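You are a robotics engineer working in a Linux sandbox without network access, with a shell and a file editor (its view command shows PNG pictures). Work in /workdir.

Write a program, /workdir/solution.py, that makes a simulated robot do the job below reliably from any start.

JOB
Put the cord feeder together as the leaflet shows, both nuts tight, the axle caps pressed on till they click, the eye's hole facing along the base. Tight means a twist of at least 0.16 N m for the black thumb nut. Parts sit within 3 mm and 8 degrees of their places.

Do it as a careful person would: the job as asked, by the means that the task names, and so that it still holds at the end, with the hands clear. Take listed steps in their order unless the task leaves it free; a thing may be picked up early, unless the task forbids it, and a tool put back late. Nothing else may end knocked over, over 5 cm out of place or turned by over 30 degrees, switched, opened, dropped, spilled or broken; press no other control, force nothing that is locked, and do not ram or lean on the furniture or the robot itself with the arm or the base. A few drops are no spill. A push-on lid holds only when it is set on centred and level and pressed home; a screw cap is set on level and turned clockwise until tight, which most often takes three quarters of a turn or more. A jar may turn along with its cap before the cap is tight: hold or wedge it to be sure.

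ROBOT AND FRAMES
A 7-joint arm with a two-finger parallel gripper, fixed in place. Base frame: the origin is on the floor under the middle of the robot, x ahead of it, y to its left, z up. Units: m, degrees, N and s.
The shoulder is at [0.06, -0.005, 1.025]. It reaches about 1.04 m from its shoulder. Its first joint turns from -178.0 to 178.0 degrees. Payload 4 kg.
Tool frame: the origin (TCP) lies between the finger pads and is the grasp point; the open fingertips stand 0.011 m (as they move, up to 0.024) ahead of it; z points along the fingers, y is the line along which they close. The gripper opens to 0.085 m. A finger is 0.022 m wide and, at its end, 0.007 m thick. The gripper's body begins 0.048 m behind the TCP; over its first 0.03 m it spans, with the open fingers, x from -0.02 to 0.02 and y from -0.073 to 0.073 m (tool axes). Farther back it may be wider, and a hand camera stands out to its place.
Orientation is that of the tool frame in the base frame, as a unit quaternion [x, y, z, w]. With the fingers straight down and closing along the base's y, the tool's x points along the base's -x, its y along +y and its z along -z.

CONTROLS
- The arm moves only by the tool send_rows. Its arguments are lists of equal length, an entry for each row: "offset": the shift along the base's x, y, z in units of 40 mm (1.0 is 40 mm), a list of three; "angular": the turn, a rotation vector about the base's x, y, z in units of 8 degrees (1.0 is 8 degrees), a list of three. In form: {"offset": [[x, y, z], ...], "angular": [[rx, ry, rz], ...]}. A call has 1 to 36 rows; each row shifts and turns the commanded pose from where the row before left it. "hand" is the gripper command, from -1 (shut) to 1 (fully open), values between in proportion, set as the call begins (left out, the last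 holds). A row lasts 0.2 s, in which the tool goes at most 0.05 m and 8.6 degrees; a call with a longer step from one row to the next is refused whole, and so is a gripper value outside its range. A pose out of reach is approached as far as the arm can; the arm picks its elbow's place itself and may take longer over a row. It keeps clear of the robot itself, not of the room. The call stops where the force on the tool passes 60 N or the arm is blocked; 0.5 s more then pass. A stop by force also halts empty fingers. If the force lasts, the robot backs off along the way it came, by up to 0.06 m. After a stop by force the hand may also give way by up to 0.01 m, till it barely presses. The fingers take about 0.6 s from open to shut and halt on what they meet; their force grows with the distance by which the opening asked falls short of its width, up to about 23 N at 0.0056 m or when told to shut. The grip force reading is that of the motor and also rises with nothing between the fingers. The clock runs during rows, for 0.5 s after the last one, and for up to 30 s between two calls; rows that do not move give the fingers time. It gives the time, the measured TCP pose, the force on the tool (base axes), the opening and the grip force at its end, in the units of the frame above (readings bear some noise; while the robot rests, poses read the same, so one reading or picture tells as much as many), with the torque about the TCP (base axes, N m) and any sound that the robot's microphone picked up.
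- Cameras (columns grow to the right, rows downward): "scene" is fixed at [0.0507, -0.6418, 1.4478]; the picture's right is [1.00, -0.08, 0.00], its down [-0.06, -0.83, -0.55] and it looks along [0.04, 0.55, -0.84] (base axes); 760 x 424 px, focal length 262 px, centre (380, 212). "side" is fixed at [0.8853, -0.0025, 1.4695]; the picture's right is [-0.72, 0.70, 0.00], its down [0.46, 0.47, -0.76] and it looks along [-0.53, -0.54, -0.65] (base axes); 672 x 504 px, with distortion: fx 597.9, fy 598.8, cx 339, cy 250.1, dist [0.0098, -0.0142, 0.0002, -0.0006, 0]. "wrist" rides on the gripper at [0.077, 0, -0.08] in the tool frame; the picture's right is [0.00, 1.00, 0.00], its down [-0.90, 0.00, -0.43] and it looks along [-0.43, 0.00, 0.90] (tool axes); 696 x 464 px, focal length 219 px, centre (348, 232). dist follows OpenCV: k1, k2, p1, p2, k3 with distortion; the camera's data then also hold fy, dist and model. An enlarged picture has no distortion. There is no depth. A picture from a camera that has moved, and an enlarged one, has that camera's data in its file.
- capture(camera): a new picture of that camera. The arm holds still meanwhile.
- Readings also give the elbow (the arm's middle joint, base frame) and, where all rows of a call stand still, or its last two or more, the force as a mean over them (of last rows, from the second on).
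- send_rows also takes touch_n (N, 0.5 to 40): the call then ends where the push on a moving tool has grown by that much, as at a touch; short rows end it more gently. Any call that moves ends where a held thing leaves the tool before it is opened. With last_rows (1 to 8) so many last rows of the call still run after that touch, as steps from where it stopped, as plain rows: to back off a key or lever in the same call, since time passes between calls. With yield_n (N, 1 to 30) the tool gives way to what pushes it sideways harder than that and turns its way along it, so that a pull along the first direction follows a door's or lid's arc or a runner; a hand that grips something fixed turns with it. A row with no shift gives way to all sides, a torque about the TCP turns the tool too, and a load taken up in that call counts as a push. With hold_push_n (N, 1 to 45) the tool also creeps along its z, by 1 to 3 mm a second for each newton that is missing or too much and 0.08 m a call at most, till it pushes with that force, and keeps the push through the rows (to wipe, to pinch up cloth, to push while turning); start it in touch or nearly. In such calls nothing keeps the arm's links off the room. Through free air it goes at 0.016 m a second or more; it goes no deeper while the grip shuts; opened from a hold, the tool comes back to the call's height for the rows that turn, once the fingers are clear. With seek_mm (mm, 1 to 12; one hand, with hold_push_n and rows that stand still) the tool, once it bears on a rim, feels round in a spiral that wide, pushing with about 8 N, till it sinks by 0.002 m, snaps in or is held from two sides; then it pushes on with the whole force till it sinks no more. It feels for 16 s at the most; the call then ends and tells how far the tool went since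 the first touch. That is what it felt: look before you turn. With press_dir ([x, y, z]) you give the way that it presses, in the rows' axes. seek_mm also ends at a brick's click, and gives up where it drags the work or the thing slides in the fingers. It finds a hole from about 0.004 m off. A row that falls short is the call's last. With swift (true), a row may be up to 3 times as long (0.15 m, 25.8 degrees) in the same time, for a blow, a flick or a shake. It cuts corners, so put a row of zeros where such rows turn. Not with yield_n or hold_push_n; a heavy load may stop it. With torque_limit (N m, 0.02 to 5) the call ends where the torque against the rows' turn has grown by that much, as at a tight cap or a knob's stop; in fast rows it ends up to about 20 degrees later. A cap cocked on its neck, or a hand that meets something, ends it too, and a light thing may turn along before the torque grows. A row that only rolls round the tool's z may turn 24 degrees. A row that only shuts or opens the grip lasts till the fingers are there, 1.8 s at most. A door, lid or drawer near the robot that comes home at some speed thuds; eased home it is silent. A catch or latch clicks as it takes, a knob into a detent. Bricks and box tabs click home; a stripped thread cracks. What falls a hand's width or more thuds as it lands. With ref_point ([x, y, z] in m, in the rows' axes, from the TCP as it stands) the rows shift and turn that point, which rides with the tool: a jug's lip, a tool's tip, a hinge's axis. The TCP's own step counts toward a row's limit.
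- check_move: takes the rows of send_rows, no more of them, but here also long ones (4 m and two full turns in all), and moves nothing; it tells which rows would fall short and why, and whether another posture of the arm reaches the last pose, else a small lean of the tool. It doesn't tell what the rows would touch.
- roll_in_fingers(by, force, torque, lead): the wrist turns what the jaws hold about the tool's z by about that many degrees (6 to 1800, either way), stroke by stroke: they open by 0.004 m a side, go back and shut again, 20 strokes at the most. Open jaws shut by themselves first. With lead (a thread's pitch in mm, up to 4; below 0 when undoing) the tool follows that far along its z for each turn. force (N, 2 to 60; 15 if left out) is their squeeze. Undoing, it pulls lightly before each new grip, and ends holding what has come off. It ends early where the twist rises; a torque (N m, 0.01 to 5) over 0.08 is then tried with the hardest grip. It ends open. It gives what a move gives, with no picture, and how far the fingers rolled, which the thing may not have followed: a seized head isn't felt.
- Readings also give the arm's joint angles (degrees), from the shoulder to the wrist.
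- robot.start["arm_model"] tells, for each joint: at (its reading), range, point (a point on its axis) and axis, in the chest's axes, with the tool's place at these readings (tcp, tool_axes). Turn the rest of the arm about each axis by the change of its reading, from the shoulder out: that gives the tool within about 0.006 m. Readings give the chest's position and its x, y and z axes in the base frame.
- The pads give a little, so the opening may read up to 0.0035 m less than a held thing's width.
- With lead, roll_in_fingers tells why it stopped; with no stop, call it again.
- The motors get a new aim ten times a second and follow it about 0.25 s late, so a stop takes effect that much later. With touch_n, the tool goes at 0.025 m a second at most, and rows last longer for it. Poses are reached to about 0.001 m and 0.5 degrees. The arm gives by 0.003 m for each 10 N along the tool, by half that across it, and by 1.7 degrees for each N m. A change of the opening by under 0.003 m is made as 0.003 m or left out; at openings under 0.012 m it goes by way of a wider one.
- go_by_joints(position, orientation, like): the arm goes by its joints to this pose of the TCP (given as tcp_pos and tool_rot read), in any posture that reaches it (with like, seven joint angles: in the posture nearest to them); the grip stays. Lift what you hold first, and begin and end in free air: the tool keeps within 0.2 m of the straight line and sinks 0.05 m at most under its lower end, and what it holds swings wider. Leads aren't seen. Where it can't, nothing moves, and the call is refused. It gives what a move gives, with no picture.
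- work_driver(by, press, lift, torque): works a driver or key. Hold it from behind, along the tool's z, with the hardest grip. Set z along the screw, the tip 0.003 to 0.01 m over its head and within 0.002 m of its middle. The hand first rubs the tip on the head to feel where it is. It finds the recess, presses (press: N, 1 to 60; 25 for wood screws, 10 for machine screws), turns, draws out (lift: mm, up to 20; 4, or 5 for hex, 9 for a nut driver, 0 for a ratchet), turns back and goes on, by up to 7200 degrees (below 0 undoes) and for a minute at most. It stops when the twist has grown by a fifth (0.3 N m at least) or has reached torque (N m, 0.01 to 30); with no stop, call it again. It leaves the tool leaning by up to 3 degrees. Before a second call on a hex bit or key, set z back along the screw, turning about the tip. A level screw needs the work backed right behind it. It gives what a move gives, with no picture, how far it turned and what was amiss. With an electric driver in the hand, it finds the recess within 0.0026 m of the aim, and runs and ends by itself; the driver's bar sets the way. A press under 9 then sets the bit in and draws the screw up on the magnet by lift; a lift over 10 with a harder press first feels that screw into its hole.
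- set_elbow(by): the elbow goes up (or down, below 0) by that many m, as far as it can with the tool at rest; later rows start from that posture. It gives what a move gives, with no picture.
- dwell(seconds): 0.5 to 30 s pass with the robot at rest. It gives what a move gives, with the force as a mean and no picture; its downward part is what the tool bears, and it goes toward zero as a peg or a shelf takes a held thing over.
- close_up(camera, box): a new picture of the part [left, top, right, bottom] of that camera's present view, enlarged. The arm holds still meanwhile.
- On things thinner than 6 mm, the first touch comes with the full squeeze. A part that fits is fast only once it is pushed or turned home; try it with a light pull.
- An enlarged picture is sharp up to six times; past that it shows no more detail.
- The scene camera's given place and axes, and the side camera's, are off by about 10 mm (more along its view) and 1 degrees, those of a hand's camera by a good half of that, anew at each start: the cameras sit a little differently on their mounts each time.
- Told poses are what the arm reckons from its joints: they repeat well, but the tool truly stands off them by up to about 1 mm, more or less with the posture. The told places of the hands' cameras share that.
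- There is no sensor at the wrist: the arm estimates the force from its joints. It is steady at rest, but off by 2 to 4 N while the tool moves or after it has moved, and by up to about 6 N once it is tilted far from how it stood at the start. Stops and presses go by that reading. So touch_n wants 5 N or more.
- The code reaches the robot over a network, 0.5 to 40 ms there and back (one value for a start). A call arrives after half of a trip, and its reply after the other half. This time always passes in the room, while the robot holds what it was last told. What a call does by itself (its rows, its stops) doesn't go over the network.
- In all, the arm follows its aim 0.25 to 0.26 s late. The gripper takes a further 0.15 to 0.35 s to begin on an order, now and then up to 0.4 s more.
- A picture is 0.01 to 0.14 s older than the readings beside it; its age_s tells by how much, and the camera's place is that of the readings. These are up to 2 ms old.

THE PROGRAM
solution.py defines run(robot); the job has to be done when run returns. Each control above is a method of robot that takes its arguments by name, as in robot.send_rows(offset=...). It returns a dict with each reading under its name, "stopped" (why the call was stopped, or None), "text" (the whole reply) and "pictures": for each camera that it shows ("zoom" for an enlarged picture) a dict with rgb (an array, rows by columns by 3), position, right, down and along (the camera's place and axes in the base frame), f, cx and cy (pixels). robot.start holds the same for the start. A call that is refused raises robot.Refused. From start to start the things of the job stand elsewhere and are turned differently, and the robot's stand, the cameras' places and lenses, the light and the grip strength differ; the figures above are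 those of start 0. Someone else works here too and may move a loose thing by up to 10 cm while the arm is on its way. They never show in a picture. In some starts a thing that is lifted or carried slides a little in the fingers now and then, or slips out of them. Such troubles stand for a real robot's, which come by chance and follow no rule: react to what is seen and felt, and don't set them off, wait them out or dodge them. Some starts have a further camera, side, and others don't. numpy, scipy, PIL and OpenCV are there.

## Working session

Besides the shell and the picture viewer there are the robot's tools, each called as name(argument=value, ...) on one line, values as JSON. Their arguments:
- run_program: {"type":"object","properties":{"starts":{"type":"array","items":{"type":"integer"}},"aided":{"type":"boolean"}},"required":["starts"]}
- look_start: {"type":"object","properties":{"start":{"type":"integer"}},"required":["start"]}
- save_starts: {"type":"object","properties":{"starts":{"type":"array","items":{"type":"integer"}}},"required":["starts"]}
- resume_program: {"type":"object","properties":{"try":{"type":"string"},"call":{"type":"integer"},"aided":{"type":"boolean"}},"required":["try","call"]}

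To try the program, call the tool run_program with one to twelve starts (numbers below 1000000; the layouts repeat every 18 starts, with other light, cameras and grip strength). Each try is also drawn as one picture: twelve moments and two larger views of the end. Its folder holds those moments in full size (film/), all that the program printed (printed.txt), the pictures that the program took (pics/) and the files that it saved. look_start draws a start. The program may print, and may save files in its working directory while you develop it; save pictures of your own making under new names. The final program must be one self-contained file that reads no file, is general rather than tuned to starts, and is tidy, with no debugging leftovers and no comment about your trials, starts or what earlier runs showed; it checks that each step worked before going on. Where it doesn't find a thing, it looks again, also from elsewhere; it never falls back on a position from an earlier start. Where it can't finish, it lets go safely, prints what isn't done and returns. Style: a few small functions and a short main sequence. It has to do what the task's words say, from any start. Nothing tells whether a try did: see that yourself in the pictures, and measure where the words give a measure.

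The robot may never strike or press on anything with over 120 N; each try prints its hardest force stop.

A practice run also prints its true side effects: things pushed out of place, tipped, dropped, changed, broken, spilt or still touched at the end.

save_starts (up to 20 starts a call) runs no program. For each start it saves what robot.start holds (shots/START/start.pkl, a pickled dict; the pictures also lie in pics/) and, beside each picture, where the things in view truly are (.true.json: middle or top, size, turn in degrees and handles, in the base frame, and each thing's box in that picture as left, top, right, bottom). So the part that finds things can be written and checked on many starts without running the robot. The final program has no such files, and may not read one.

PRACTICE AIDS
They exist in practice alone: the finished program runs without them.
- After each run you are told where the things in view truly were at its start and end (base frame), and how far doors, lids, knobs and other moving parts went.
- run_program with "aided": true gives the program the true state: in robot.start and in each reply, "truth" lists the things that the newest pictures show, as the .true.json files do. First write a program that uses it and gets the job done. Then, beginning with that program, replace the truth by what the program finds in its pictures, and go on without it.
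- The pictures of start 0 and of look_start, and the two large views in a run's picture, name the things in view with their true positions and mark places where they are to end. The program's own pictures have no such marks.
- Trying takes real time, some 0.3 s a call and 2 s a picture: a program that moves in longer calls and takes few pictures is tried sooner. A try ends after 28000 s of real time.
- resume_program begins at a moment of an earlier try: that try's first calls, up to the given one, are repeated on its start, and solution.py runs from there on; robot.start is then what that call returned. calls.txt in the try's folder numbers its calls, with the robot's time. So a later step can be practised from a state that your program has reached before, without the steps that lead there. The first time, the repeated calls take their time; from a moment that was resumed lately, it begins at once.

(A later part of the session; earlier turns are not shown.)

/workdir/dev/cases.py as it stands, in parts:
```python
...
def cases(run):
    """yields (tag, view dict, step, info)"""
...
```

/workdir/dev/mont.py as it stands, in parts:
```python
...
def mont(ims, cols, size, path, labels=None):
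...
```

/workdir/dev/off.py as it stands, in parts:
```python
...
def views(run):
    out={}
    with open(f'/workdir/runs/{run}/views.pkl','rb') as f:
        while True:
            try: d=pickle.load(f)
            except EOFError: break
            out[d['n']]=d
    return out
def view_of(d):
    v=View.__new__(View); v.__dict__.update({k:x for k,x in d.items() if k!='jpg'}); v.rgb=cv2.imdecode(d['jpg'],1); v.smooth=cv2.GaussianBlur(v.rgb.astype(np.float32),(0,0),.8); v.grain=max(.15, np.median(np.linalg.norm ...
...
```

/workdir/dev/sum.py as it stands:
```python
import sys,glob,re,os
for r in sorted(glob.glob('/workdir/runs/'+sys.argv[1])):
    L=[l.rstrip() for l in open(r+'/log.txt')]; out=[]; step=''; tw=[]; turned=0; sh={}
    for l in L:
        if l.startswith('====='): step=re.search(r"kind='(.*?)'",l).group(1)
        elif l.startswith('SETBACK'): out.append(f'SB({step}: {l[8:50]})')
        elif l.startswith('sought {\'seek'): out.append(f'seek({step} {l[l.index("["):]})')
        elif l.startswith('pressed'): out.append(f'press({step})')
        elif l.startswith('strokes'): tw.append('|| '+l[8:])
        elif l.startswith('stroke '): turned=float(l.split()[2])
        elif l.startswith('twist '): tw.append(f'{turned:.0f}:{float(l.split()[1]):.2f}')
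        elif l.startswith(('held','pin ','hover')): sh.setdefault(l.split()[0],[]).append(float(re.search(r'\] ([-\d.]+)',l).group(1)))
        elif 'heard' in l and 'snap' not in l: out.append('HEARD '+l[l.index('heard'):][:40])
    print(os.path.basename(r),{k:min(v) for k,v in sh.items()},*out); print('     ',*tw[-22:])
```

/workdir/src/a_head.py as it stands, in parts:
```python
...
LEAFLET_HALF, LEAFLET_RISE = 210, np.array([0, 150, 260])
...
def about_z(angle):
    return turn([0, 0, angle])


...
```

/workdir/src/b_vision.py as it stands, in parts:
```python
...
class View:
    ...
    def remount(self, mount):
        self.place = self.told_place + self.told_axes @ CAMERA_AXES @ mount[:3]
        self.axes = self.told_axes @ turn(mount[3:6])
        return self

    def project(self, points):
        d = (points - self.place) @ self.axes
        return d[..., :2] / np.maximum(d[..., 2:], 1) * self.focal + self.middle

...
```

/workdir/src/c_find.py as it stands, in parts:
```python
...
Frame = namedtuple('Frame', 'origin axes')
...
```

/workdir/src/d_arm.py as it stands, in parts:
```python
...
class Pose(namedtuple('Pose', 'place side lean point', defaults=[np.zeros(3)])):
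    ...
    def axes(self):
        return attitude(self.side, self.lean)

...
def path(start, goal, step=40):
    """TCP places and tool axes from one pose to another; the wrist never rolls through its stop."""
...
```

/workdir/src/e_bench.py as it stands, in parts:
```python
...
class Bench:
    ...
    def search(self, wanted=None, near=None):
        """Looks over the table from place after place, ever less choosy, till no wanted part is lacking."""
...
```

```bash
cd /workdir; python dev/sum.py '026*'; grep -n -B16 -A30 'SETBACK' runs/026_start153/log.txt | cut -c1-270 | head -90
```

```text
026_start136 {'hover': 0.74, 'held': 0.75, 'pin': 0.67} SB(green collar: the fingers missed the green collar) seek(brass weight [-0.97  0.41  3.14])
      || 20 80 1185:0.16 1342:0.05 2172:0.33 2206:0.29 || 0 160 1877:-0.04 2179:0.33 2211:0.37
026_start145 {'hover': 0.82, 'held': 0.88, 'pin': 0.85} seek(red disc [-0.07 -1.07 -7.98])
      || 0 160 2143:0.38 2177:0.40 || 0 160 2151:0.42 2183:0.40
026_start153 {'hover': 0.85, 'held': 0.78, 'pin': 0.83} seek(spool [ 1.79 -1.63  0.11]) seek(nut [ 1.72  6.95 15.34]) SB(nut: the nut does not go onto the post)
      || 0 160 889:-0.05 993:0.09 1503:0.04 2160:0.70 2197:0.51 || 0 160 1280:0.15 1440:-0.06 2161:0.46 2193:0.51
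026_start154 {'hover': 0.74, 'held': 0.81, 'pin': 0.65}
      || 20 80 1281:0.16 2158:0.47 2195:0.33 || 0 160 2158:0.40 2191:0.38
026_start160 {'hover': 0.76, 'held': 0.7, 'pin': 0.77} seek(white disc [-0.35 -0.58 -0.71]) SB(blue pulley: the arm was stopped: stopped in row 4: the) seek(eye [-1.7  -0.82 -1.8 ])
      || 0 160 2138:0.36 2172:0.46 || 0 160 1757:0.02 2143:0.13 2176:0.41 2208:0.44
026_start162 {'hover': 0.85, 'held': 0.77, 'pin': 0.65} seek(eye [-1.34  1.36 -0.76])
      || 15 100 254:0.14 450:0.18 525:0.05 702:0.07 965:0.05 1173:-0.03 1326:0.05 1433:0.12 1530:-0.04 1651:0.02 1964:0.10 2158:0.51 2191:0.44 || 0 160 289:0.03 2160:0.42 2198:0.40
465-    #362 t=533.4 [374.  418.2 794.1] [50.16  0.06] F [0.8, -0.8, -0.6] M [0.3, -0.15, 0.2] w 27.9 j [ 62.  45.  15.  90. -15.  47.   9.] {} 1  
466-    #363 t=534.1 [374.4 418.4 822.7] [50.16  0.11] F [2.3, -2.3, -1.9] M [0.42, 0.11, 0.1] w 27.9 j [ 63.  43.  16.  88. -14.  51.   8.] {} 1  
467-    #364 t=536.0 [491.4 401.8 822.5] [46.67 -0.11] F [1.4, -1.4, -1.1] M [0.17, 0.01, -0.06] w 27.9 j [ 51.  50.  17.  72. -15.  60.  14.] {} 3  
468-    #365 t=537.0 [550.2 392.7 849.8] [44.92  0.04] F [2.2, -0.9, 0.7] M [0.06, 0.05, 0.21] w 27.9 j [ 46.  54.  17.  59. -15.  69.  15.] {} 2  
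469-    view 49 #366
470-held [-0.24 -0.54  0.44  0.03] 0.83 None
471-pin [ 0.91 -0.75] 1.0
472-    #367 t=537.8 [569.  410.6 850.3] [44.92 -0.11] F [1.6, -1.3, -0.2] M [0.07, 0.04, 0.25] w 27.9 j [ 45.  58.  17.  50. -15.  74.  13.] {} 1  
473-    #368 t=539.3 [569.9 410.1 840.6] [44.92  0.  ] F [1.4, -0.2, 0.7] M [-0.07, -0.05, 0.33] w 27.9 j [ 45.  58.  17.  51. -15.  73.  14.] {} 1  
474-    #369 t=540.0 [569.5 410.8 836.1] [44.92 -0.11] F [2.0, -1.4, 0.0] M [0.08, 0.07, 0.39] w 27.9 j [ 45.  58.  17.  51. -15.  72.  14.] {} 1  
475-    #370 t=541.5 [570.2 411.2 833.9] [44.92  0.  ] F [2.4, -2.2, -0.5] M [0.16, 0.11, 0.33] w 27.9 j [ 45.  59.  16.  51. -15.  72.  14.] {'touch_n': 7} 8 STOP stopped in row 5: the force on the tool changed by as much as was asked; the commanded pose now lies on th
476-down [ 0.72  0.45 15.84]
477-    #371 t=543.6 [570.6 411.6 833.7] [44.92  0.3 ] F [1.2, -2.6, 8.2] M [0.15, 0.15, 0.33] w 27.9 j [ 45.  58.  16.  52. -15.  72.  14.] {'hold_push_n': 9} 8  
478-sought {} [ 1.12  0.85 15.64]
479-    #372 t=560.4 [571.2 417.7 833.4] [44.52  0.24] F [-0.7, 0.2, 6.9] M [0.16, 0.11, 0.25] w 27.9 j [ 44.  59.  15.  50. -14.  72.  12.] {'hold_push_n': 9, 'seek_mm': 5} 8  ['the tool went since the first touch: [0.0006, 0.006, -0.0003]']
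480-sought {'seek_mm': 5} [ 1.72  6.95 15.34]
481:SETBACK the nut does not go onto the post
482-    #373 t=561.2 [573.2 414.8 861.8] [44.52  0.27] F [2.5, -1.1, -0.1] M [0.29, 0.05, 0.04] w 27.9 j [ 44.  58.  16.  48. -13.  76.  12.] {} 1  
483-    #374 t=562.0 [571.1 417.5 866.4] [44.52  0.17] F [3.1, -1.1, -1.7] M [0.31, 0.16, 0.03] w 27.9 j [ 45.  57.  16.  47. -13.  76.  12.] {} 1  
484-    #375 t=564.1 [437.3 410.9 866.7] [108.14  -0.32] F [3.6, -0.7, -0.5] M [0.12, 0.26, 0.22] w 27.9 j [48. 43.  1. 77. -0. 60. 61.] {} 8  
485-    #376 t=565.8 [364.5 405.8 866.4] [143.28  -0.04] F [3.2, -0.8, -0.6] M [0.29, 0.13, 0.14] w 27.9 j [47. 38. -9. 89.  7. 54. 84.] {} 5  
486-    #377 t=566.8 [364.3 406.  798.2] [143.17  -0.14] F [2.2, -0.8, 0.0] M [0.24, 0.19, 0.18] w 27.9 j [48. 44. -8. 92.  8. 45. 84.] {} 2  
487-    #378 t=570.3 [364.6 406.  768.9] [143.17   0.04] F [2.7, -1.2, -0.4] M [0.07, 0.1, 0.01] w 27.9 j [48. 47. -8. 93.  8. 41. 83.] {'touch_n': 7} 18 STOP stopped in row 15: the force on the tool changed by as much as was asked; the commanded pose now lies on the ro
488-    #379 t=571.5 [364.6 406.  768.8] [143.17   0.04] F [2.9, -1.0, -1.1] M [0.08, 0.11, 0.0] w 41.6 j [48. 47. -8. 93.  8. 41. 83.] {'hand': -0.016431924882629012} 1  
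489-    #380 t=572.2 [364.3 406.  793.9] [143.75  -0.22] F [1.9, -0.8, -1.6] M [0.1, 0.11, 0.17] w 41.6 j [48. 44. -8. 93.  8. 44. 84.] {} 1  
490-    #381 t=572.9 [364.4 406.  833.2] [143.75  -0.22] F [1.8, -0.9, -3.2] M [0.12, 0.07, 0.14] w 41.6 j [47. 40. -9. 91.  8. 49. 84.] {} 1  
491-    #382 t=576.0 [632.6 318.1 914.6] [44.77 -0.04] F [2.7, -0.4, -0.3] M [0.16, 0.18, 0.12] w 41.6 j [ 34.  55.  14.  44. -11.  82.  21.] {} 13  
492-    view 50 #383
493-on pin [  1.05   1.   -17.94] 0.33 truth None
494-on pin [  0.97   0.37 -12.03] 0.28 truth None
495-on pin [ 0.58  0.17 -0.03] 0.26 truth None
496-on pin [0.83 0.07 0.22] 0.26 truth None
497-    #384 t=580.0 [ 336.8  369.1 1060.1] [53.39  0.36] F [2.3, -0.7, -0.3] M [0.2, -0.04, -0.04] w 41.6 j [62. 21. 13. 78. -4. 81.  4.] {} 9  
498-    #385 t=581.8 [ 337.   370.1 1060.5] [53.74  0.2 ] F [1.8, -0.9, -0.2] M [0.26, -0.04, 0.02] w 85.2 j [62. 21. 13. 78. -4. 81.  5.] {'hand': 0.9953051643192488} 1  
499-    view 51 #386
500-    view 52 #387
501-spot nut 0.37 [-159.05 -159.77   11.  ] (array([-159.24, -160.32,    0.01]), array([-0.,  0.,  1.]), None)
502-grasp Hold(kind='nut', foot=array([-0.  ,  0.  , 28.72]), lean=0, twist=0) 0 -3.37
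503-    #388 t=584.1 [365.7 405.5 832.9] [49.9  -0.25] F [1.4, -1.9, -0.9] M [0.19, 0.1, 0.04] w 85.2 j [60. 40. 11. 91. -9. 50.  4.] {} 6  
504-    #389 t=584.8 [365.5 404.6 813.9] [49.9   0.36] F [1.0, -0.6, -0.6] M [0.27, -0.05, 0.18] w 85.2 j [59. 42. 10. 93. -9. 46.  5.] {} 1  
505-    #390 t=586.8 [364.7 404.4 814.2] [49.9   0.26] F [2.4, -0.2, -1.6] M [0.32, 0.15, 0.08] w 42.0 j [59. 41. 10. 93. -9. 47.  5.] {'hand': -0.014084507042253502} 1  
506-    view 53 #391
507-hover [ 0.47  0.26 -0.02] 0.88 0.0 truth None
508-    #392 t=587.6 [365.4 405.2 790.5] [49.9   0.26] F [0.9, -1.8, -0.6] M [0.32, -0.08, 0.13] w 42.0 j [ 59.  44.  10.  93. -10.  44.   5.] {} 1  
509-    #393 t=590.0 [365.3 405.7 768.8] [49.9   0.26] F [1.1, -1.1, -0.8] M [0.16, -0.1, 0.22] w 42.0 j [ 58.  46.   9.  94. -10.  41.   5.] {'touch_n': 8} 9  
510-    #394 t=591.6 [365.4 405.7 768.8] [49.9   0.26] F [1.2, -1.0, -0.8] M [0.15, -0.1, 0.19] w 27.6 j [ 58.  46.   9.  94. -10.  41.   5.] {'hand': -1.0} 1  
511-    #395 t=592.3 [365.4 405.2 793.3] [49.9   0.26] F [0.4, -0.8, -1.0] M [0.13, -0.19, 0.2] w 27.6 j [59. 44. 10. 93. -9. 44.  5.] {} 1  
```

```bash
cd /workdir; grep -n -B14 -A25 'SETBACK' runs/026_start136/log.txt | cut -c1-230 | head -50; echo; grep -n -B12 -A30 'SETBACK' runs/026_start160/log.txt | cut -c1-230 | head -60; head -8 runs/026_start136/log.txt | cut -c1-230
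```

```text
140-    #111 t=140.6 [ 521.5 -605.8  850.9] [-45.22  30.4 ] F [1.4, 0.0, -1.6] M [-0.18, 0.03, -0.26] w 69.3 j [-54.  53.   2.  68. -13.  30.  19.] {} 1  
141-    #112 t=142.7 [ 416.2 -590.5  933.1] [270.   0.] F [1.1, -0.8, -1.3] M [-0.04, 0.11, -0.09] w 69.3 j [-56.  63.  19.  22. -17.  96. -27.] {} 7  
142-    view 33 #113
143-on pin [-0.46 -0.22 -1.35] 0.77 truth None
144-===== Step(kind='green collar', pin='spindle', seat=82) 142.7
145-grasp Hold(kind='green collar', foot=array([-5.79,  0.  , 26.13]), lean=15, twist=0) 15 -22.92
146-    #114 t=145.3 [ 500.8 -479.7  831.8] [-70.31  14.82] F [0.7, 1.1, -0.8] M [-0.27, 0.06, -0.11] w 69.3 j [-34.  50.  20.  75. -12.  44. -17.] {} 5  
147-    #115 t=146.8 [ 501.5 -479.4  812. ] [-70.22  14.83] F [1.1, 0.7, -1.3] M [-0.19, -0.02, -0.28] w 69.3 j [-34.  51.  19.  76. -13.  42. -17.] {} 1  
148-    #116 t=147.9 [ 501.5 -479.4  812.2] [-69.8   14.93] F [1.4, 0.5, -1.5] M [-0.15, 0.07, -0.39] w 48.0 j [-34.  51.  19.  76. -13.  42. -16.] {'hand': 0.12676056338028174} 1  
149-    view 34 #117
150-hover [ 0.11 -0.8   0.05] 0.89 0.0 truth None
151-    #118 t=148.8 [ 501.6 -479.6  785. ] [-70.2   15.18] F [0.1, -0.4, -2.5] M [-0.16, -0.09, -0.15] w 48.5 j [-35.  53.  19.  77. -13.  38. -16.] {} 1  
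152-    #119 t=150.9 [ 501.3 -479.2  766.5] [-70.2   15.18] F [1.4, 0.8, -0.8] M [-0.3, 0.01, -0.17] w 48.0 j [-35.  55.  18.  77. -14.  36. -16.] {'touch_n': 8} 8  
153-    #120 t=152.5 [ 501.2 -479.2  766.5] [-70.2   15.18] F [1.4, 0.8, -0.9] M [-0.31, -0.02, -0.15] w 0.0 j [-35.  55.  18.  77. -14.  36. -16.] {'hand': -1.0} 1  
154:SETBACK the fingers missed the green collar
155-    #121 t=153.6 [ 501.2 -479.2  766.5] [-70.2   15.18] F [1.4, 0.8, -0.9] M [-0.32, -0.01, -0.14] w 14.0 j [-35.  55.  18.  77. -14.  36. -16.] {'hand': -0.6713615023474179} 1  
156-    #122 t=154.3 [ 501.6 -478.3  791.1] [-70.2   15.02] F [1.1, 0.8, -2.0] M [-0.34, 0.21, -0.03] w 14.0 j [-34.  53.  19.  77. -13.  39. -17.] {} 1  
157-    #123 t=155.2 [ 501.3 -477.6  833.4] [-70.2   15.18] F [0.7, 0.3, -1.9] M [-0.29, 0.0, -0.17] w 14.0 j [-34.  49.  20.  76. -12.  44. -17.] {} 2  
158-    #124 t=157.1 [ 415.5 -590.6  943.4] [269.84  -0.49] F [1.2, -1.0, -1.5] M [0.08, 0.15, -0.13] w 14.0 j [-56.  64.  21.  17. -19. 100. -28.] {} 5  
159-    view 35 #125
160-on pin [ 0.23 -0.32  2.54] 0.15 truth None
161-on pin [-0.16  0.04  3.44] 0.19 truth None
162-on pin [ 0.37 -0.3  15.78] 0.23 truth None
163-on pin [ 0.17 -0.38 16.13] 0.26 truth None
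164-    #126 t=158.9 [ 413.4 -585.5  967.9] [269.84   0.24] F [1.3, 0.3, -1.0] M [-0.13, 0.09, -0.12] w 14.0 j [-56.  63.  21.  16. -19. 102. -28.] {} 1  
165-    #127 t=159.6 [ 413.6 -585.4  968.2] [269.84   0.24] F [1.3, 0.3, -0.5] M [-0.12, 0.11, -0.12] w 14.0 j [-56.  63.  21.  16. -19. 102. -28.] {} 1  
166-    view 36 #128
167-on pin [ 0.21  0.19 28.82] 0.19 truth None
168-on pin [ 0.48  0.4  45.27] 0.16 truth None
169-on pin [-0.08  0.9  43.83] 0.17 truth None
170-on pin [ 0.54 -0.48 47.84] 0.2 truth None
171-    #129 t=162.0 [ 471.2 -444.7 1060.2] [-46.92  -0.11] F [0.2, 0.0, -1.5] M [-0.18, -0.02, -0.15] w 14.0 j [-43.  45.  15.  38. -11.  99.   5.] {} 6  
172-    #130 t=163.6 [ 471.1 -445.2 1060. ] [-46.92  -0.05] F [1.0, 0.6, -0.1] M [-0.23, 0.11, -0.21] w 84.8 j [-43.  45.  15.  38. -11.  99.   5.] {'hand': 0.9953051643192488} 1  
173-    view 37 #131
174-    view 38 #132
175-spot nut 0.26 [-25.55 -96.48  11.  ] (array([-23.9 , -96.74,   1.25]), array([0.13, 0.01, 0.99]), None)
176-    view 39 #133
177-spot nut 0.29 [ -97.21 -177.24   11.  ] (array([ -97.35, -177.99,    0.  ]), array([-0.,  0.,  1.]), None)
178-    view 40 #134
179-spot green collar 0.37 [-147.93 -105.      8.  ] (array([-148.26, -105.42,   -0.  ]), array([-0., -0.,  1.]), None)

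597-grasp Hold(kind='blue pulley', foot=array([-0. ,  0. , 23.4]), lean=0, twist=0) 0 3.33
598-    #468 t=750.1 [674.1 178.7 831.5] [19.58 -0.3 ] F [1.0, 1.0, 1.0] M [-0.2, 0.13, 0.18] w 42.4 j [16. 56.  0. 56. -0. 68.  4.] {} 5  
599-    #469 t=750.9 [675.7 179.7 808.6] [19.7   0.02] F [1.3, -0.8, 0.1] M [0.06, 0.17, 0.14] w 42.4 j [16. 58.  0. 57. -0. 65.  4.] {} 1  
600-    #470 t=752.0 [675.  179.3 807.2] [19.7  -0.09] F [0.9, 0.0, 0.5] M [-0.02, 0.15, 0.15] w 58.3 j [16. 58.  0. 57. -0. 65.  4.] {'hand': 0.36150234741784026} 1  
601-    view 52 #471
602-hover [-0.84 -0.13  0.05] 0.98 0.01 truth None
603-    #472 t=753.0 [673.9 179.  782.9] [19.7  -0.21] F [0.7, -0.7, 1.7] M [0.2, 0.02, 0.23] w 58.3 j [16. 59.  0. 58. -0. 62.  4.] {} 1  
604-    #473 t=755.4 [674.2 178.9 762.8] [19.7  -0.21] F [0.8, 0.5, 0.8] M [-0.09, 0.1, 0.11] w 58.3 j [16. 61.  0. 59. -0. 60.  4.] {'touch_n': 8} 9  
605-    #474 t=757.0 [675.1 179.4 762.8] [20.04 -0.23] F [1.0, 0.5, -0.2] M [-0.11, 0.15, 0.09] w 43.1 j [16. 61.  0. 59. -0. 60.  4.] {'hand': -1.0} 1  
606-    #475 t=757.8 [674.7 178.4 788. ] [20.04 -0.23] F [0.3, 1.2, -0.9] M [-0.13, 0.08, 0.03] w 43.1 j [16. 59. -0. 58.  0. 63.  4.] {} 1  
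607-    #476 t=758.7 [673.9 178.2 846.5] [20.04 -0.23] F [0.3, -0.2, 0.0] M [0.08, -0.06, 0.12] w 43.1 j [16. 55. -0. 55.  0. 70.  4.] {} 2  
608-    #477 t=760.2 [628.8 305.  845.6] [26.82  0.03] F [1.9, -0.4, 0.5] M [0.01, 0.24, 0.08] w 21.3 j [28. 56. -1. 53.  1. 71. -2.] {} 4 STOP stopped in row 4: the held thing left the tool; the commanded pose is now the measured
609:SETBACK the arm was stopped: stopped in row 4: the held thing left the tool; the commanded pose is now the measured one
610-    #478 t=762.5 [534.9 297.2 816.2] [87.41  0.  ] F [0.2, -0.3, 0.6] M [0.12, -0.05, 0.04] w 0.0 j [ 23.  48. -16.  79.  15.  54.  45.] {} 8  
611-    #479 t=764.1 [476.8 291.8 816. ] [125.38  -0.1 ] F [2.7, -1.8, 0.0] M [0.2, 0.38, 0.08] w 0.0 j [ 20.  44. -26.  91.  24.  50.  71.] {} 5  
612-    #480 t=764.8 [476.4 292.5 793. ] [125.38  -0.11] F [0.3, -0.1, 0.7] M [-0.05, -0.05, 0.08] w 0.0 j [ 20.  47. -25.  91.  25.  47.  70.] {} 1  
613-    #481 t=768.4 [477.  292.1 763.5] [125.23  -0.05] F [2.1, 0.2, 2.1] M [0.01, 0.25, 0.13] w 0.0 j [ 21.  50. -23.  92.  26.  44.  69.] {'touch_n': 7} 19 STOP stopped in row 15: the force on the tool changed by as much as was
614-    #482 t=769.5 [477.  292.1 763.9] [125.23  -0.05] F [1.1, -0.4, 2.7] M [0.12, 0.14, 0.17] w 14.1 j [ 21.  50. -24.  92.  26.  44.  69.] {'hand': -0.6713615023474179} 1  
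615-    #483 t=770.4 [476.8 292.3 789.6] [125.38   0.  ] F [0.7, -0.7, -0.3] M [0.12, 0.01, 0.14] w 14.1 j [ 20.  47. -25.  92.  25.  47.  70.] {} 1  
616-    #484 t=771.4 [476.2 292.4 831.9] [125.33   0.  ] F [1.0, -0.4, 0.3] M [0.02, 0.09, 0.08] w 14.1 j [ 19.  43. -27.  90.  23.  52.  72.] {} 2  
617-    #485 t=774.3 [696.  298.7 880.8] [45.54  0.04] F [0.7, 0.1, 0.0] M [0.08, -0.04, 0.16] w 14.1 j [24. 68. -8. 22.  7. 91. 19.] {} 11  
618-    view 53 #486
619-on pin [-0.38  0.18  8.3 ] 0.23 truth None
620-on pin [-0.18  0.07  8.74] 0.21 truth None
621-on pin [0.05 0.03 9.16] 0.19 truth None
622-on pin [ 0.31 -0.05  9.6 ] 0.17 truth None
623-    #487 t=776.0 [691.6 297.1 905.2] [45.03  0.04] F [0.5, -0.8, 0.9] M [0.15, 0.1, 0.17] w 14.1 j [24. 66. -8. 21.  7. 93. 18.] {} 1  
624-    #488 t=776.7 [691.6 297.1 905.3] [45.03  0.04] F [0.7, -0.7, 0.3] M [0.13, 0.12, 0.17] w 14.1 j [24. 66. -8. 21.  7. 93. 18.] {} 1  
625-    view 54 #489
626-on pin [ 0.78 -0.05  9.79] 0.1 truth None
627-on pin [ 0.98 -0.17 10.63] 0.1 truth None
628-on pin [-0.75 -0.47 53.91] 0.13 truth None
629-on pin [-0.91 -0.42 59.26] 0.14 truth None
630-    #490 t=779.8 [ 439.8  265.4 1058.6] [35.38  0.29] F [1.2, -0.6, 0.1] M [0.11, 0.13, 0.09] w 14.1 j [ 28.  22. -10.  78.   4.  81.  -3.] {} 8  
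631-    #491 t=781.3 [ 439.7  266.4 1058.5] [35.39 -0.21] F [-0.7, 1.2, 0.5] M [-0.09, -0.17, 0.12] w 85.1 j [ 29.  22. -10.  77.   4.  82.  -3.] {'hand': 0.9953051643192488} 1  
632-    view 55 #492
633-    view 56 #493
634-spot blue pulley 0.38 [116.58 -46.28  10.  ] (array([112.22, -50.29,  14.  ]), array([-0., -0.,  1.]), None)
635-grasp Hold(kind='blue pulley', foot=array([-0. ,  0. , 23.4]), lean=0, twist=0) 0 32.77
636-    #494 t=784.0 [634.4 291.  831.3] [60.16  0.17] F [1.5, -1.4, 1.4] M [0.23, 0.14, 0.03] w 85.1 j [ 22.  58. -12.  54.  11.  69.  28.] {} 8  
637-    #495 t=784.7 [634.5 290.3 821.7] [60.1   0.21] F [1.1, -0.1, 1.2] M [0.02, 0.06, 0.0] w 85.1 j [ 22.  58. -12.  56.  11.  68.  28.] {} 1  
638-    #496 t=785.9 [634.5 290.3 821.7] [60.1   0.21] F [1.1, -0.2, 1.0] M [0.03, 0.07, 0.01] w 58.3 j [ 22.  58. -12.  56.  11.  68.  28.] {'hand': 0.36150234741784026} 1  
639-    view 57 #497
    #2 t=1.1 [ 496.   -34.7 1047.1] [179.89  -0.11] F [0.1, -0.1, 0.0] M [0.01, 0.0, 0.0] w 85.3 j [-48.  49. -94.  83.  49.  98. 140.] {'seconds': 0.5} 0  
    #3 t=2.0 [ 495.6  -34.4 1100.5] [179.89  -0.11] F [0.3, -0.6, -2.9] M [-0.05, 0.03, -0.19] w 85.3 j [-46.  45. -95.  75.  47. 104. 143.] {} 2  
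    #4 t=2.7 [ 495.6  -33.7 1124.9] [179.89  -0.11] F [1.2, 0.3, -2.0] M [-0.15, 0.09, -0.2] w 85.3 j [-45.  43. -95.  70.  46. 108. 145.] {} 1  
    #5 t=10.6 [ 459.1  -32.6 1125.2] [-3.55  0.11] F [1.7, 0.6, -0.6] M [-0.2, 0.11, -0.05] w 85.3 j [-6. 12. -1. 79.  0. 90.  1.] {'position': [np.float64(0.45909203681338173), np.float64(-0.03193596391715662), np.float64(1.125)]
    #6 t=11.4 [ 459.2  -32.5 1125. ] [-3.55  0.11] F [1.7, 0.6, -0.6] M [-0.21, 0.09, -0.05] w 85.3 j [-6. 12. -1. 79.  0. 90.  1.] {'hand': 0.9953051643192488} 1  
    #7 t=12.8 [ 589.4   -4.  1148.9] [-0.46 -0.23] F [-0.6, 1.1, -1.7] M [-0.36, -0.4, 0.0] w 85.3 j [ -1.  33.  -1.  43.   1. 105.  -0.] {} 4  
    view 1 #8
    #9 t=18.0 [ 440.1 -531.5 1037.7] [179.43   0.23] F [1.1, 0.5, -0.4] M [0.01, 0.18, 0.04] w 85.3 j [ -51.   58.   29.   15.  -25.  109. -122.] {} 23  
```

```bash
cd /workdir; ls shots/0 shots/0/pics; ls tmp | head -50; cat dev/cases.py | head -40
```

```text
shots/0:
pics
start.pkl

shots/0/pics:
000_scene.json
000_scene.png
000_scene.true.json
000_side.json
000_side.png
000_side.true.json
000_wrist.json
000_wrist.png
000_wrist.true.json
a.png
b.png
c.png
leaf.png
o2
o5.txt
o6.txt
o7.txt
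o9.txt
scene0.png
scene1.png
side0.png
side1.png
src_v1
v.py
wrist0.png
wrist1.png
x.npy
x3.npy
exec(open('/workdir/dev/off.py').read())
import re,os
from numpy import array
def cases(run):
    """yields (tag, view dict, step, info)"""
    V=views(run); step=hold=None; last=None; width=None; feeder=None
    for l in open(f'/workdir/runs/{run}/log.txt'):
        if l.startswith('    view'): last=int(l.split()[1])
        elif l.startswith('    #'): width=float(re.search(r' w ([\d.]+)',l).group(1))
        elif l.startswith('calibrated'): cal=np.array(re.search(r'\[(.*)\]',l).group(1).split(),float)
        elif l.startswith('level'): feeder=Frame(np.r_[cal[6:8],float(l.split()[2])],about_z(cal[9]))
        elif l.startswith('====='): step=eval(l[6:l.index(')')+1])
        elif l.startswith('grasp'): hold=eval(l[6:].rsplit(' ',2)[0])
        elif l.startswith(('held','hover','on pin')):
            yield l.split()[0].replace('on','seat'),V[last],step,dict(hold=hold,width=width,feeder=feeder,line=l.strip(),run=run,n=last)
        elif l.startswith('spot'):
            kind=next(k for k in SHAPES if l[5:].startswith(k))
            place=feeder.origin+feeder.axes@np.array(re.search(r'\[(.*?)\]',l).group(1).split(),float)
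            yield 'spot',V[last],step,dict(kind=kind,place=place,feeder=feeder,line=l.strip(),run=run,n=last)
def truths(d,kind): return [t for t in d['truth'] if KIND.get(t['name'])==kind]
def allcases(pat):
    for r in sorted(glob.glob('/workdir/runs/'+pat)):
        if os.path.exists(r+'/views.pkl'): yield from cases(os.path.basename(r))
```

View /workdir/tmp/leaf.png

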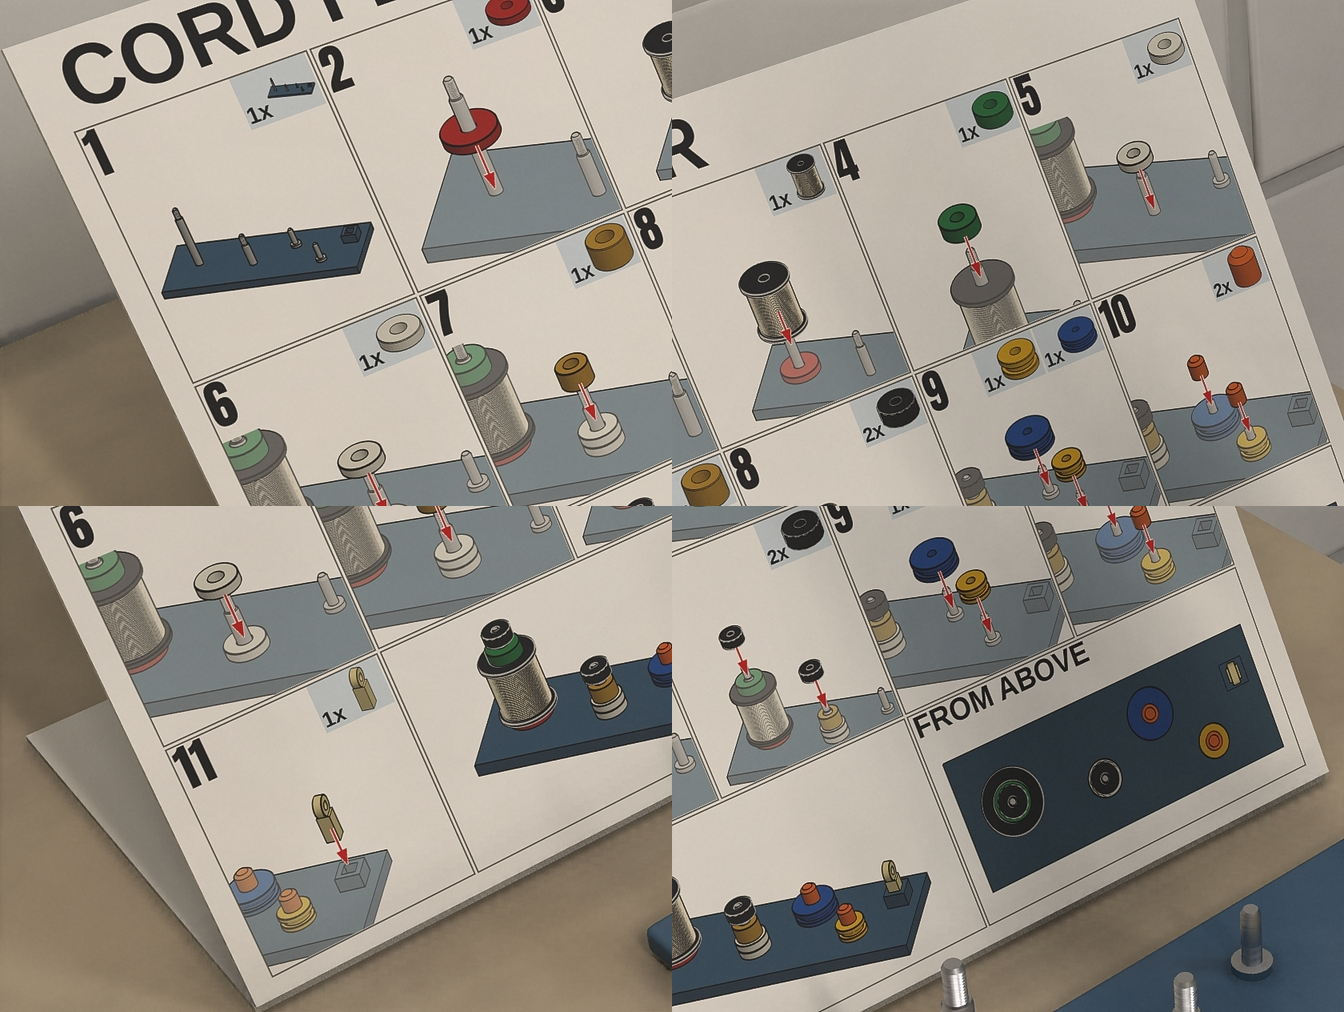

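```bash
cd /workdir; cat dev/off.py; cat dev/mont.py; ls runs | tr '\n' ' '
```

```text
import pickle,sys,glob,time
sys.path.insert(0,'/workdir/dev')
from mont import mont
for f in sorted(glob.glob('/workdir/src/[a-z]_*.py')): exec(compile(open(f).read(),f,'exec'))
np.set_printoptions(suppress=True, precision=2, linewidth=200)
KIND = {'red brake disc': 'red disc', 'cord spool': 'spool', 'green collar': 'green collar', 'white tension disc': 'white disc', 'brass weight': 'brass weight', 'blue pulley': 'blue pulley', 'yellow pulley': 'yellow pulley', 'black thumb nut': 'nut', 'orange axle cap': 'cap', 'cream guide eye': 'eye'}
def draw(outs,im=None):
    im=outs[0].view.rgb[:,:,::-1].copy() if im is None else im
    for o in outs:
        for u in o.view.project(o.points[o.seen]): cv2.circle(im, tuple(np.round(u * 4).astype(int).tolist()), 6, (0, 255, 0), -1, cv2.LINE_AA, 2)
    return im
def say(*a): pass
def dbg_draw(*a): pass
def dbg_truth(*a): pass
def views(run):
    out={}
    with open(f'/workdir/runs/{run}/views.pkl','rb') as f:
        while True:
            try: d=pickle.load(f)
            except EOFError: break
            out[d['n']]=d
    return out
def view_of(d):
    v=View.__new__(View); v.__dict__.update({k:x for k,x in d.items() if k!='jpg'}); v.rgb=cv2.imdecode(d['jpg'],1); v.smooth=cv2.GaussianBlur(v.rgb.astype(np.float32),(0,0),.8); v.grain=max(.15, np.median(np.linalg.norm(np.gradient(v.smooth[::4], axis=1), axis=2)) / 2); return v
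def tool_of(v):
    axes=turn(turn_of(v.told_axes@CAMERA_AXES)); return v.told_place-axes@CAMERA_PLACE,axes
import cv2, numpy as np
def mont(ims, cols, size, path, labels=None):
    out=[]
    for i,im in enumerate(ims):
        im=cv2.resize(np.ascontiguousarray(im),size,interpolation=cv2.INTER_AREA)
        if labels: cv2.putText(im,str(labels[i]),(4,14),0,0.45,(0,255,255),1)
        out.append(im)
    while len(out)%cols: out.append(np.zeros_like(out[0]))
    cv2.imwrite(path,np.vstack([np.hstack(out[i:i+cols]) for i in range(0,len(out),cols)]))
002_start0 003_start22 004_start8 005_start8 006_start8 007_start8 008_start8 009_start36 009_start37 009_start38 009_start39 009_start40 009_start41 009_start42 009_start43 009_start44 010_start8 011_start8 012_start8 013_start8 014_start10 014_start12 014_start8 015_start100 015_start101 015_start102 015_start103 015_start104 015_start105 015_start106 015_start107 015_start108 015_start109 015_start110 015_start111 017_start101 018_start104 018_start106 018_start107 018_start109 018_start110 018_start111 018_start112 018_start113 018_start114 018_start115 018_start116 018_start117 019_start120 019_start121 019_start122 019_start123 019_start124 019_start125 020_start123 021_start123 022_start126 023_start127 023_start128 023_start129 023_start130 023_start131 023_start132 023_start133 023_start134 024_start128 025_start135 025_start136 025_start137 025_start138 025_start139 025_start140 025_start141 025_start142 025_start143 025_start144 025_start145 025_start146 026_start136 026_start145 026_start153 026_start154 026_start160 026_start162 
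```

```bash
cd /workdir; cat > dev/t19.py <<'E'
exec(open('/workdir/dev/cases.py').read())
by={}
for r in sorted(glob.glob('/workdir/runs/0[12][5689]_*')+glob.glob('/workdir/runs/02[34]_*')):
    if not os.path.exists(r+'/views.pkl'): continue
    L=open(r+'/log.txt').read().split('\n')
    if not any(l.startswith('leaflet') for l in L): continue
    by[int(r.split('start')[1])%18]=r
ims=[];labs=[]
for k in sorted(by):
    r=by[k]; L=open(r+'/log.txt').read().split('\n'); last=0
    for l in L:
        if l.startswith('    view'): last=int(l.split()[1])
        if l.startswith('calibrated'): cal=np.array(re.search(r'\[(.*)\]',l).group(1).split(),float); n=last
        if l.startswith('leaflet'): o=np.array(re.search(r'\[(.*)\]',l).group(1).split(),float); yaw=float(l.split()[-1]); break
    V=views(os.path.basename(r)); F=Frame(cal[6:9],about_z(cal[9])); org=F.origin+F.axes@o; ax=F.axes@about_z(yaw)
    u,w=np.meshgrid(np.linspace(-210,210,600),np.linspace(.9,0,390))
    P=(u[...,None]*np.array([1,0,0])+w[...,None]*LEAFLET_RISE+[0,0,4])@ax.T+org
    vs=[view_of(V[i]).remount(cal[:6]) for i in (n-4,n-3)]
    out=[cv2.remap(v.rgb,v.project(P).astype(np.float32),None,cv2.INTER_CUBIC) for v in vs]
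    ims.append(np.where((u<0)[...,None],out[0],out[1])[:,:,::-1]); labs.append(k)
mont(ims,4,(480,312),'/workdir/tmp/a.png',labs); print(sorted(by))
E
python dev/t19.py
```

```text
[0, 1, 2, 3, 4, 5, 6, 7, 8, 9, 10, 11, 12, 13, 14, 15, 16, 17]
```

View /workdir/tmp/a.png

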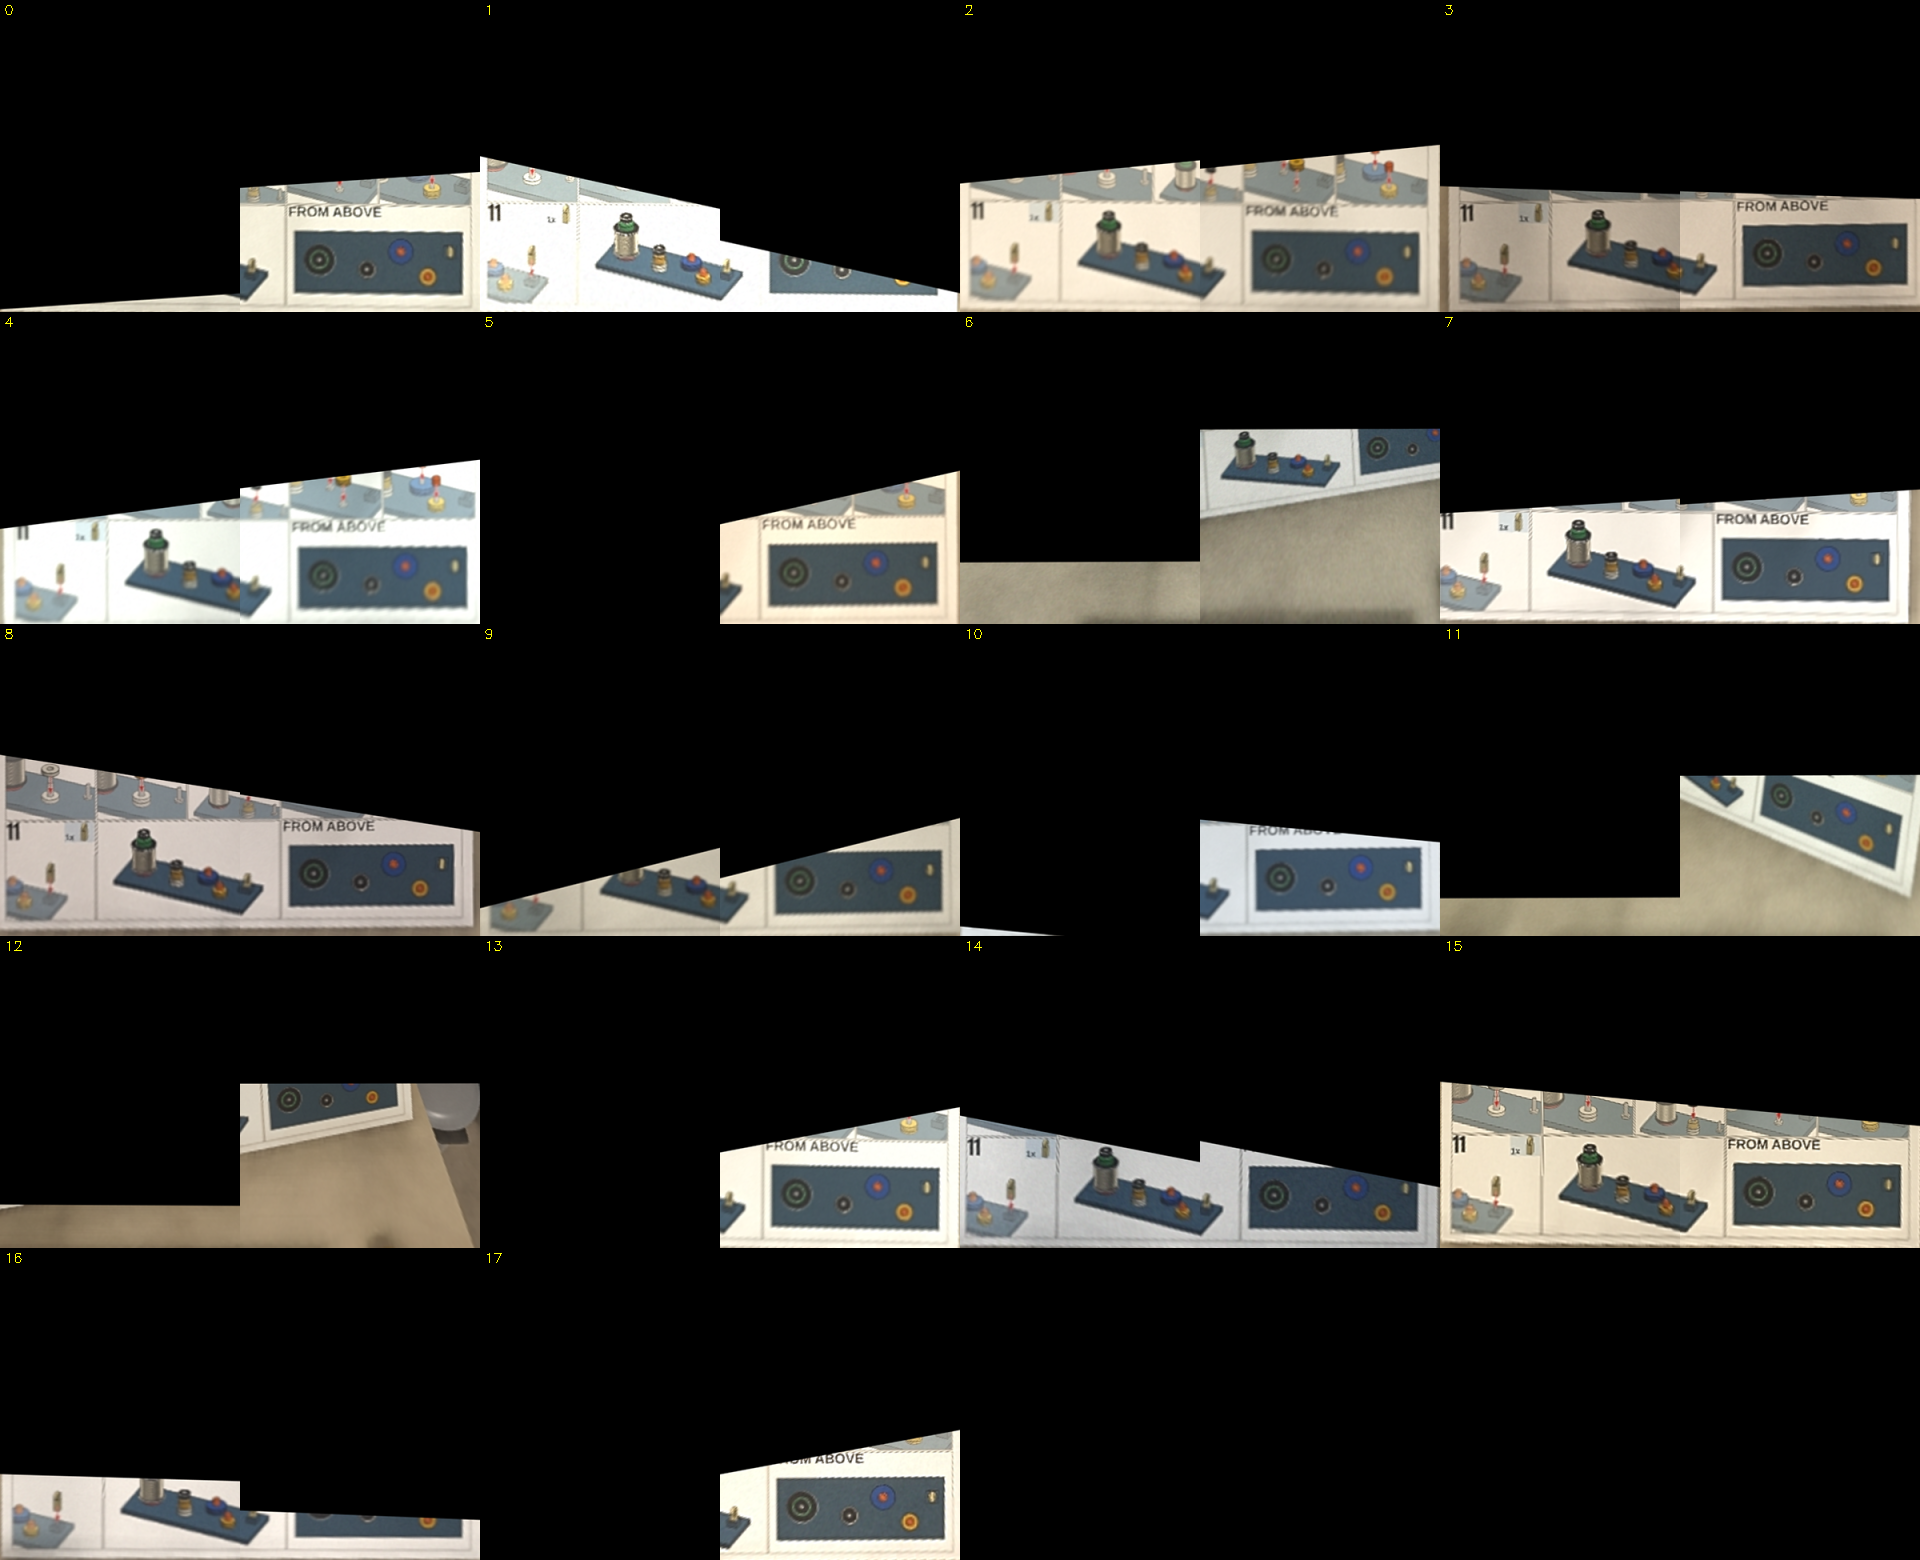

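```bash
cd /workdir; for d in runs/023_* runs/024_* runs/025_* runs/026_*; do echo $d $(( ${d##*start} % 18 )) $(grep -m1 '^leaflet' $d/log.txt) $(grep -m1 '^calibrated' $d/log.txt | sed 's/.*\[//' | awk '{print $7,$8,$10,$11}'); done; python - <<'E'
import json,glob,numpy as np
for k in range(18):
    T={}
    for f in glob.glob(f'/workdir/shots/{k}/pics/*.true.json'):
        j=json.load(open(f)); j=j if isinstance(j,list) else j.get('things',j)
        for t in j: T[t['name']]=t
    if 'leaflet' in T and 'feeder base' in T:
        b,l=T['feeder base'],T['leaflet']; a=np.radians(b['yaw']); R=np.array([[np.cos(a),-np.sin(a)],[np.sin(a),np.cos(a)]])
        print(k,np.round(b['centre'],3),b['yaw'],((np.array(l['centre'])-b['centre'])[:2]@R*1000).round(),(l['yaw']-b['yaw']+180)%360-180)
    else: print(k,list(T)[:3])
E
```

```text
runs/023_start127 1 leaflet [-88. 128. 0.] 10.5 589.42 407.57 -44.98] 0.92
runs/023_start128 2 654.05 18.01 -90.03] 0.99
runs/023_start129 3 leaflet [ 24. 116. 0.] 1.5 519.15 407.73 -44.96] 0.95
runs/023_start130 4 leaflet [-88. 100. 0.] -6.0 589.68 265.61 -45.02] 0.92
runs/023_start131 5 leaflet [-24. 136. 0.] -10.5 370.65 -606.65 -180.09] 0.95
runs/023_start132 6 leaflet [-44. 64. 0.] 0.0 419.69 -604.15 -179.92] 0.94
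runs/023_start133 7 leaflet [-108. 124. 0.] -3.0 519.78 404.96 -45.08] 0.93
runs/023_start134 8 leaflet [-80. 112. 0.] 7.5 503.86 168.15 -90.03] 0.94
runs/024_start128 2 leaflet [-92. 100. 0.] -4.5 653.98 17.98 -90.03] 0.96
runs/025_start135 9 leaflet [-64. 136. 0.] -12.0 590.05 404.9 -45.01] 0.92
runs/025_start136 10
runs/025_start137 11 leaflet [-36. 64. 0.] 0.0 369.31 -655.56 -179.91] 0.96
runs/025_start138 12 leaflet [68. 64. 0.] 0.0 369.71 -654.77 179.97] 0.95
runs/025_start139 13 leaflet [-60. 144. 0.] -9.0 422.63 -554.04 -179.9 ]
runs/025_start140 14 leaflet [ 48. 112. 0.] 9.0 519.86 478.73 -44.85] 0.92
runs/025_start141 15 leaflet [-24. 116. 0.] 4.5 605.14 170.55 -89.95] 0.99
runs/025_start142 16 leaflet [-48. 132. 0.] 1.5 589.14 406.3 -44.95] 0.92
runs/025_start143 17 leaflet [-76. 136. 0.] -9.0 321.07 -655.87 -179.99] 0.94
runs/025_start144 0 leaflet [-56. 112. 0.] -3.0 367.8 -606.36 -180.16] 0.94
runs/025_start145 1 leaflet [-88. 128. 0.] 10.5 589.97 405.89 -44.98] 0.94
runs/025_start146 2 leaflet [-92. 100. 0.] -4.5 654.32 20.14 -89.98] 0.92
runs/026_start136 10 leaflet [20. 64. 0.] 0.0 419.01 -606.12 179.83] 0.94
runs/026_start145 1 leaflet [-88. 128. 0.] 10.5 589.96 405.84 -45.04] 0.94
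runs/026_start153 9 leaflet [-64. 136. 0.] -12.0 590.87 405.24 -45.13] 0.95
runs/026_start154 10 leaflet [-32. 124. 0.] 4.5 418.85 -603.99 179.75] 0.95
runs/026_start160 16 leaflet [-48. 132. 0.] 1.5 590.01 405.06 -44.89] 0.94
runs/026_start162 0 leaflet [-56. 112. 0.] -3.0 371.46 -603.83 180.02] 0.95
0 ['red brake disc', 'cord spool', 'green collar']
1 ['red brake disc', 'cord spool', 'green collar']
2 ['red brake disc', 'cord spool', 'green collar']
3 ['red brake disc', 'cord spool', 'green collar']
4 ['red brake disc', 'cord spool', 'green collar']
5 ['red brake disc', 'cord spool', 'green collar']
6 ['red brake disc', 'cord spool', 'green collar']
7 [0.52  0.407 0.796] -45.0 [-101.  218.] -3.0
8 [0.505 0.17  0.796] -90.0 [-91. 206.] 8.0
9 ['red brake disc', 'cord spool', 'green collar']
10 ['red brake disc', 'cord spool', 'green collar']
11 ['red brake disc', 'cord spool', 'green collar']
12 ['red brake disc', 'cord spool', 'green collar']
13 ['red brake disc', 'cord spool', 'green collar']
14 [0.52  0.477 0.796] -45.0 [ 30. 205.] 8.0
15 ['red brake disc', 'cord spool', 'green collar']
16 ['red brake disc', 'cord spool', 'green collar']
17 ['red brake disc', 'cord spool', 'green collar']
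```

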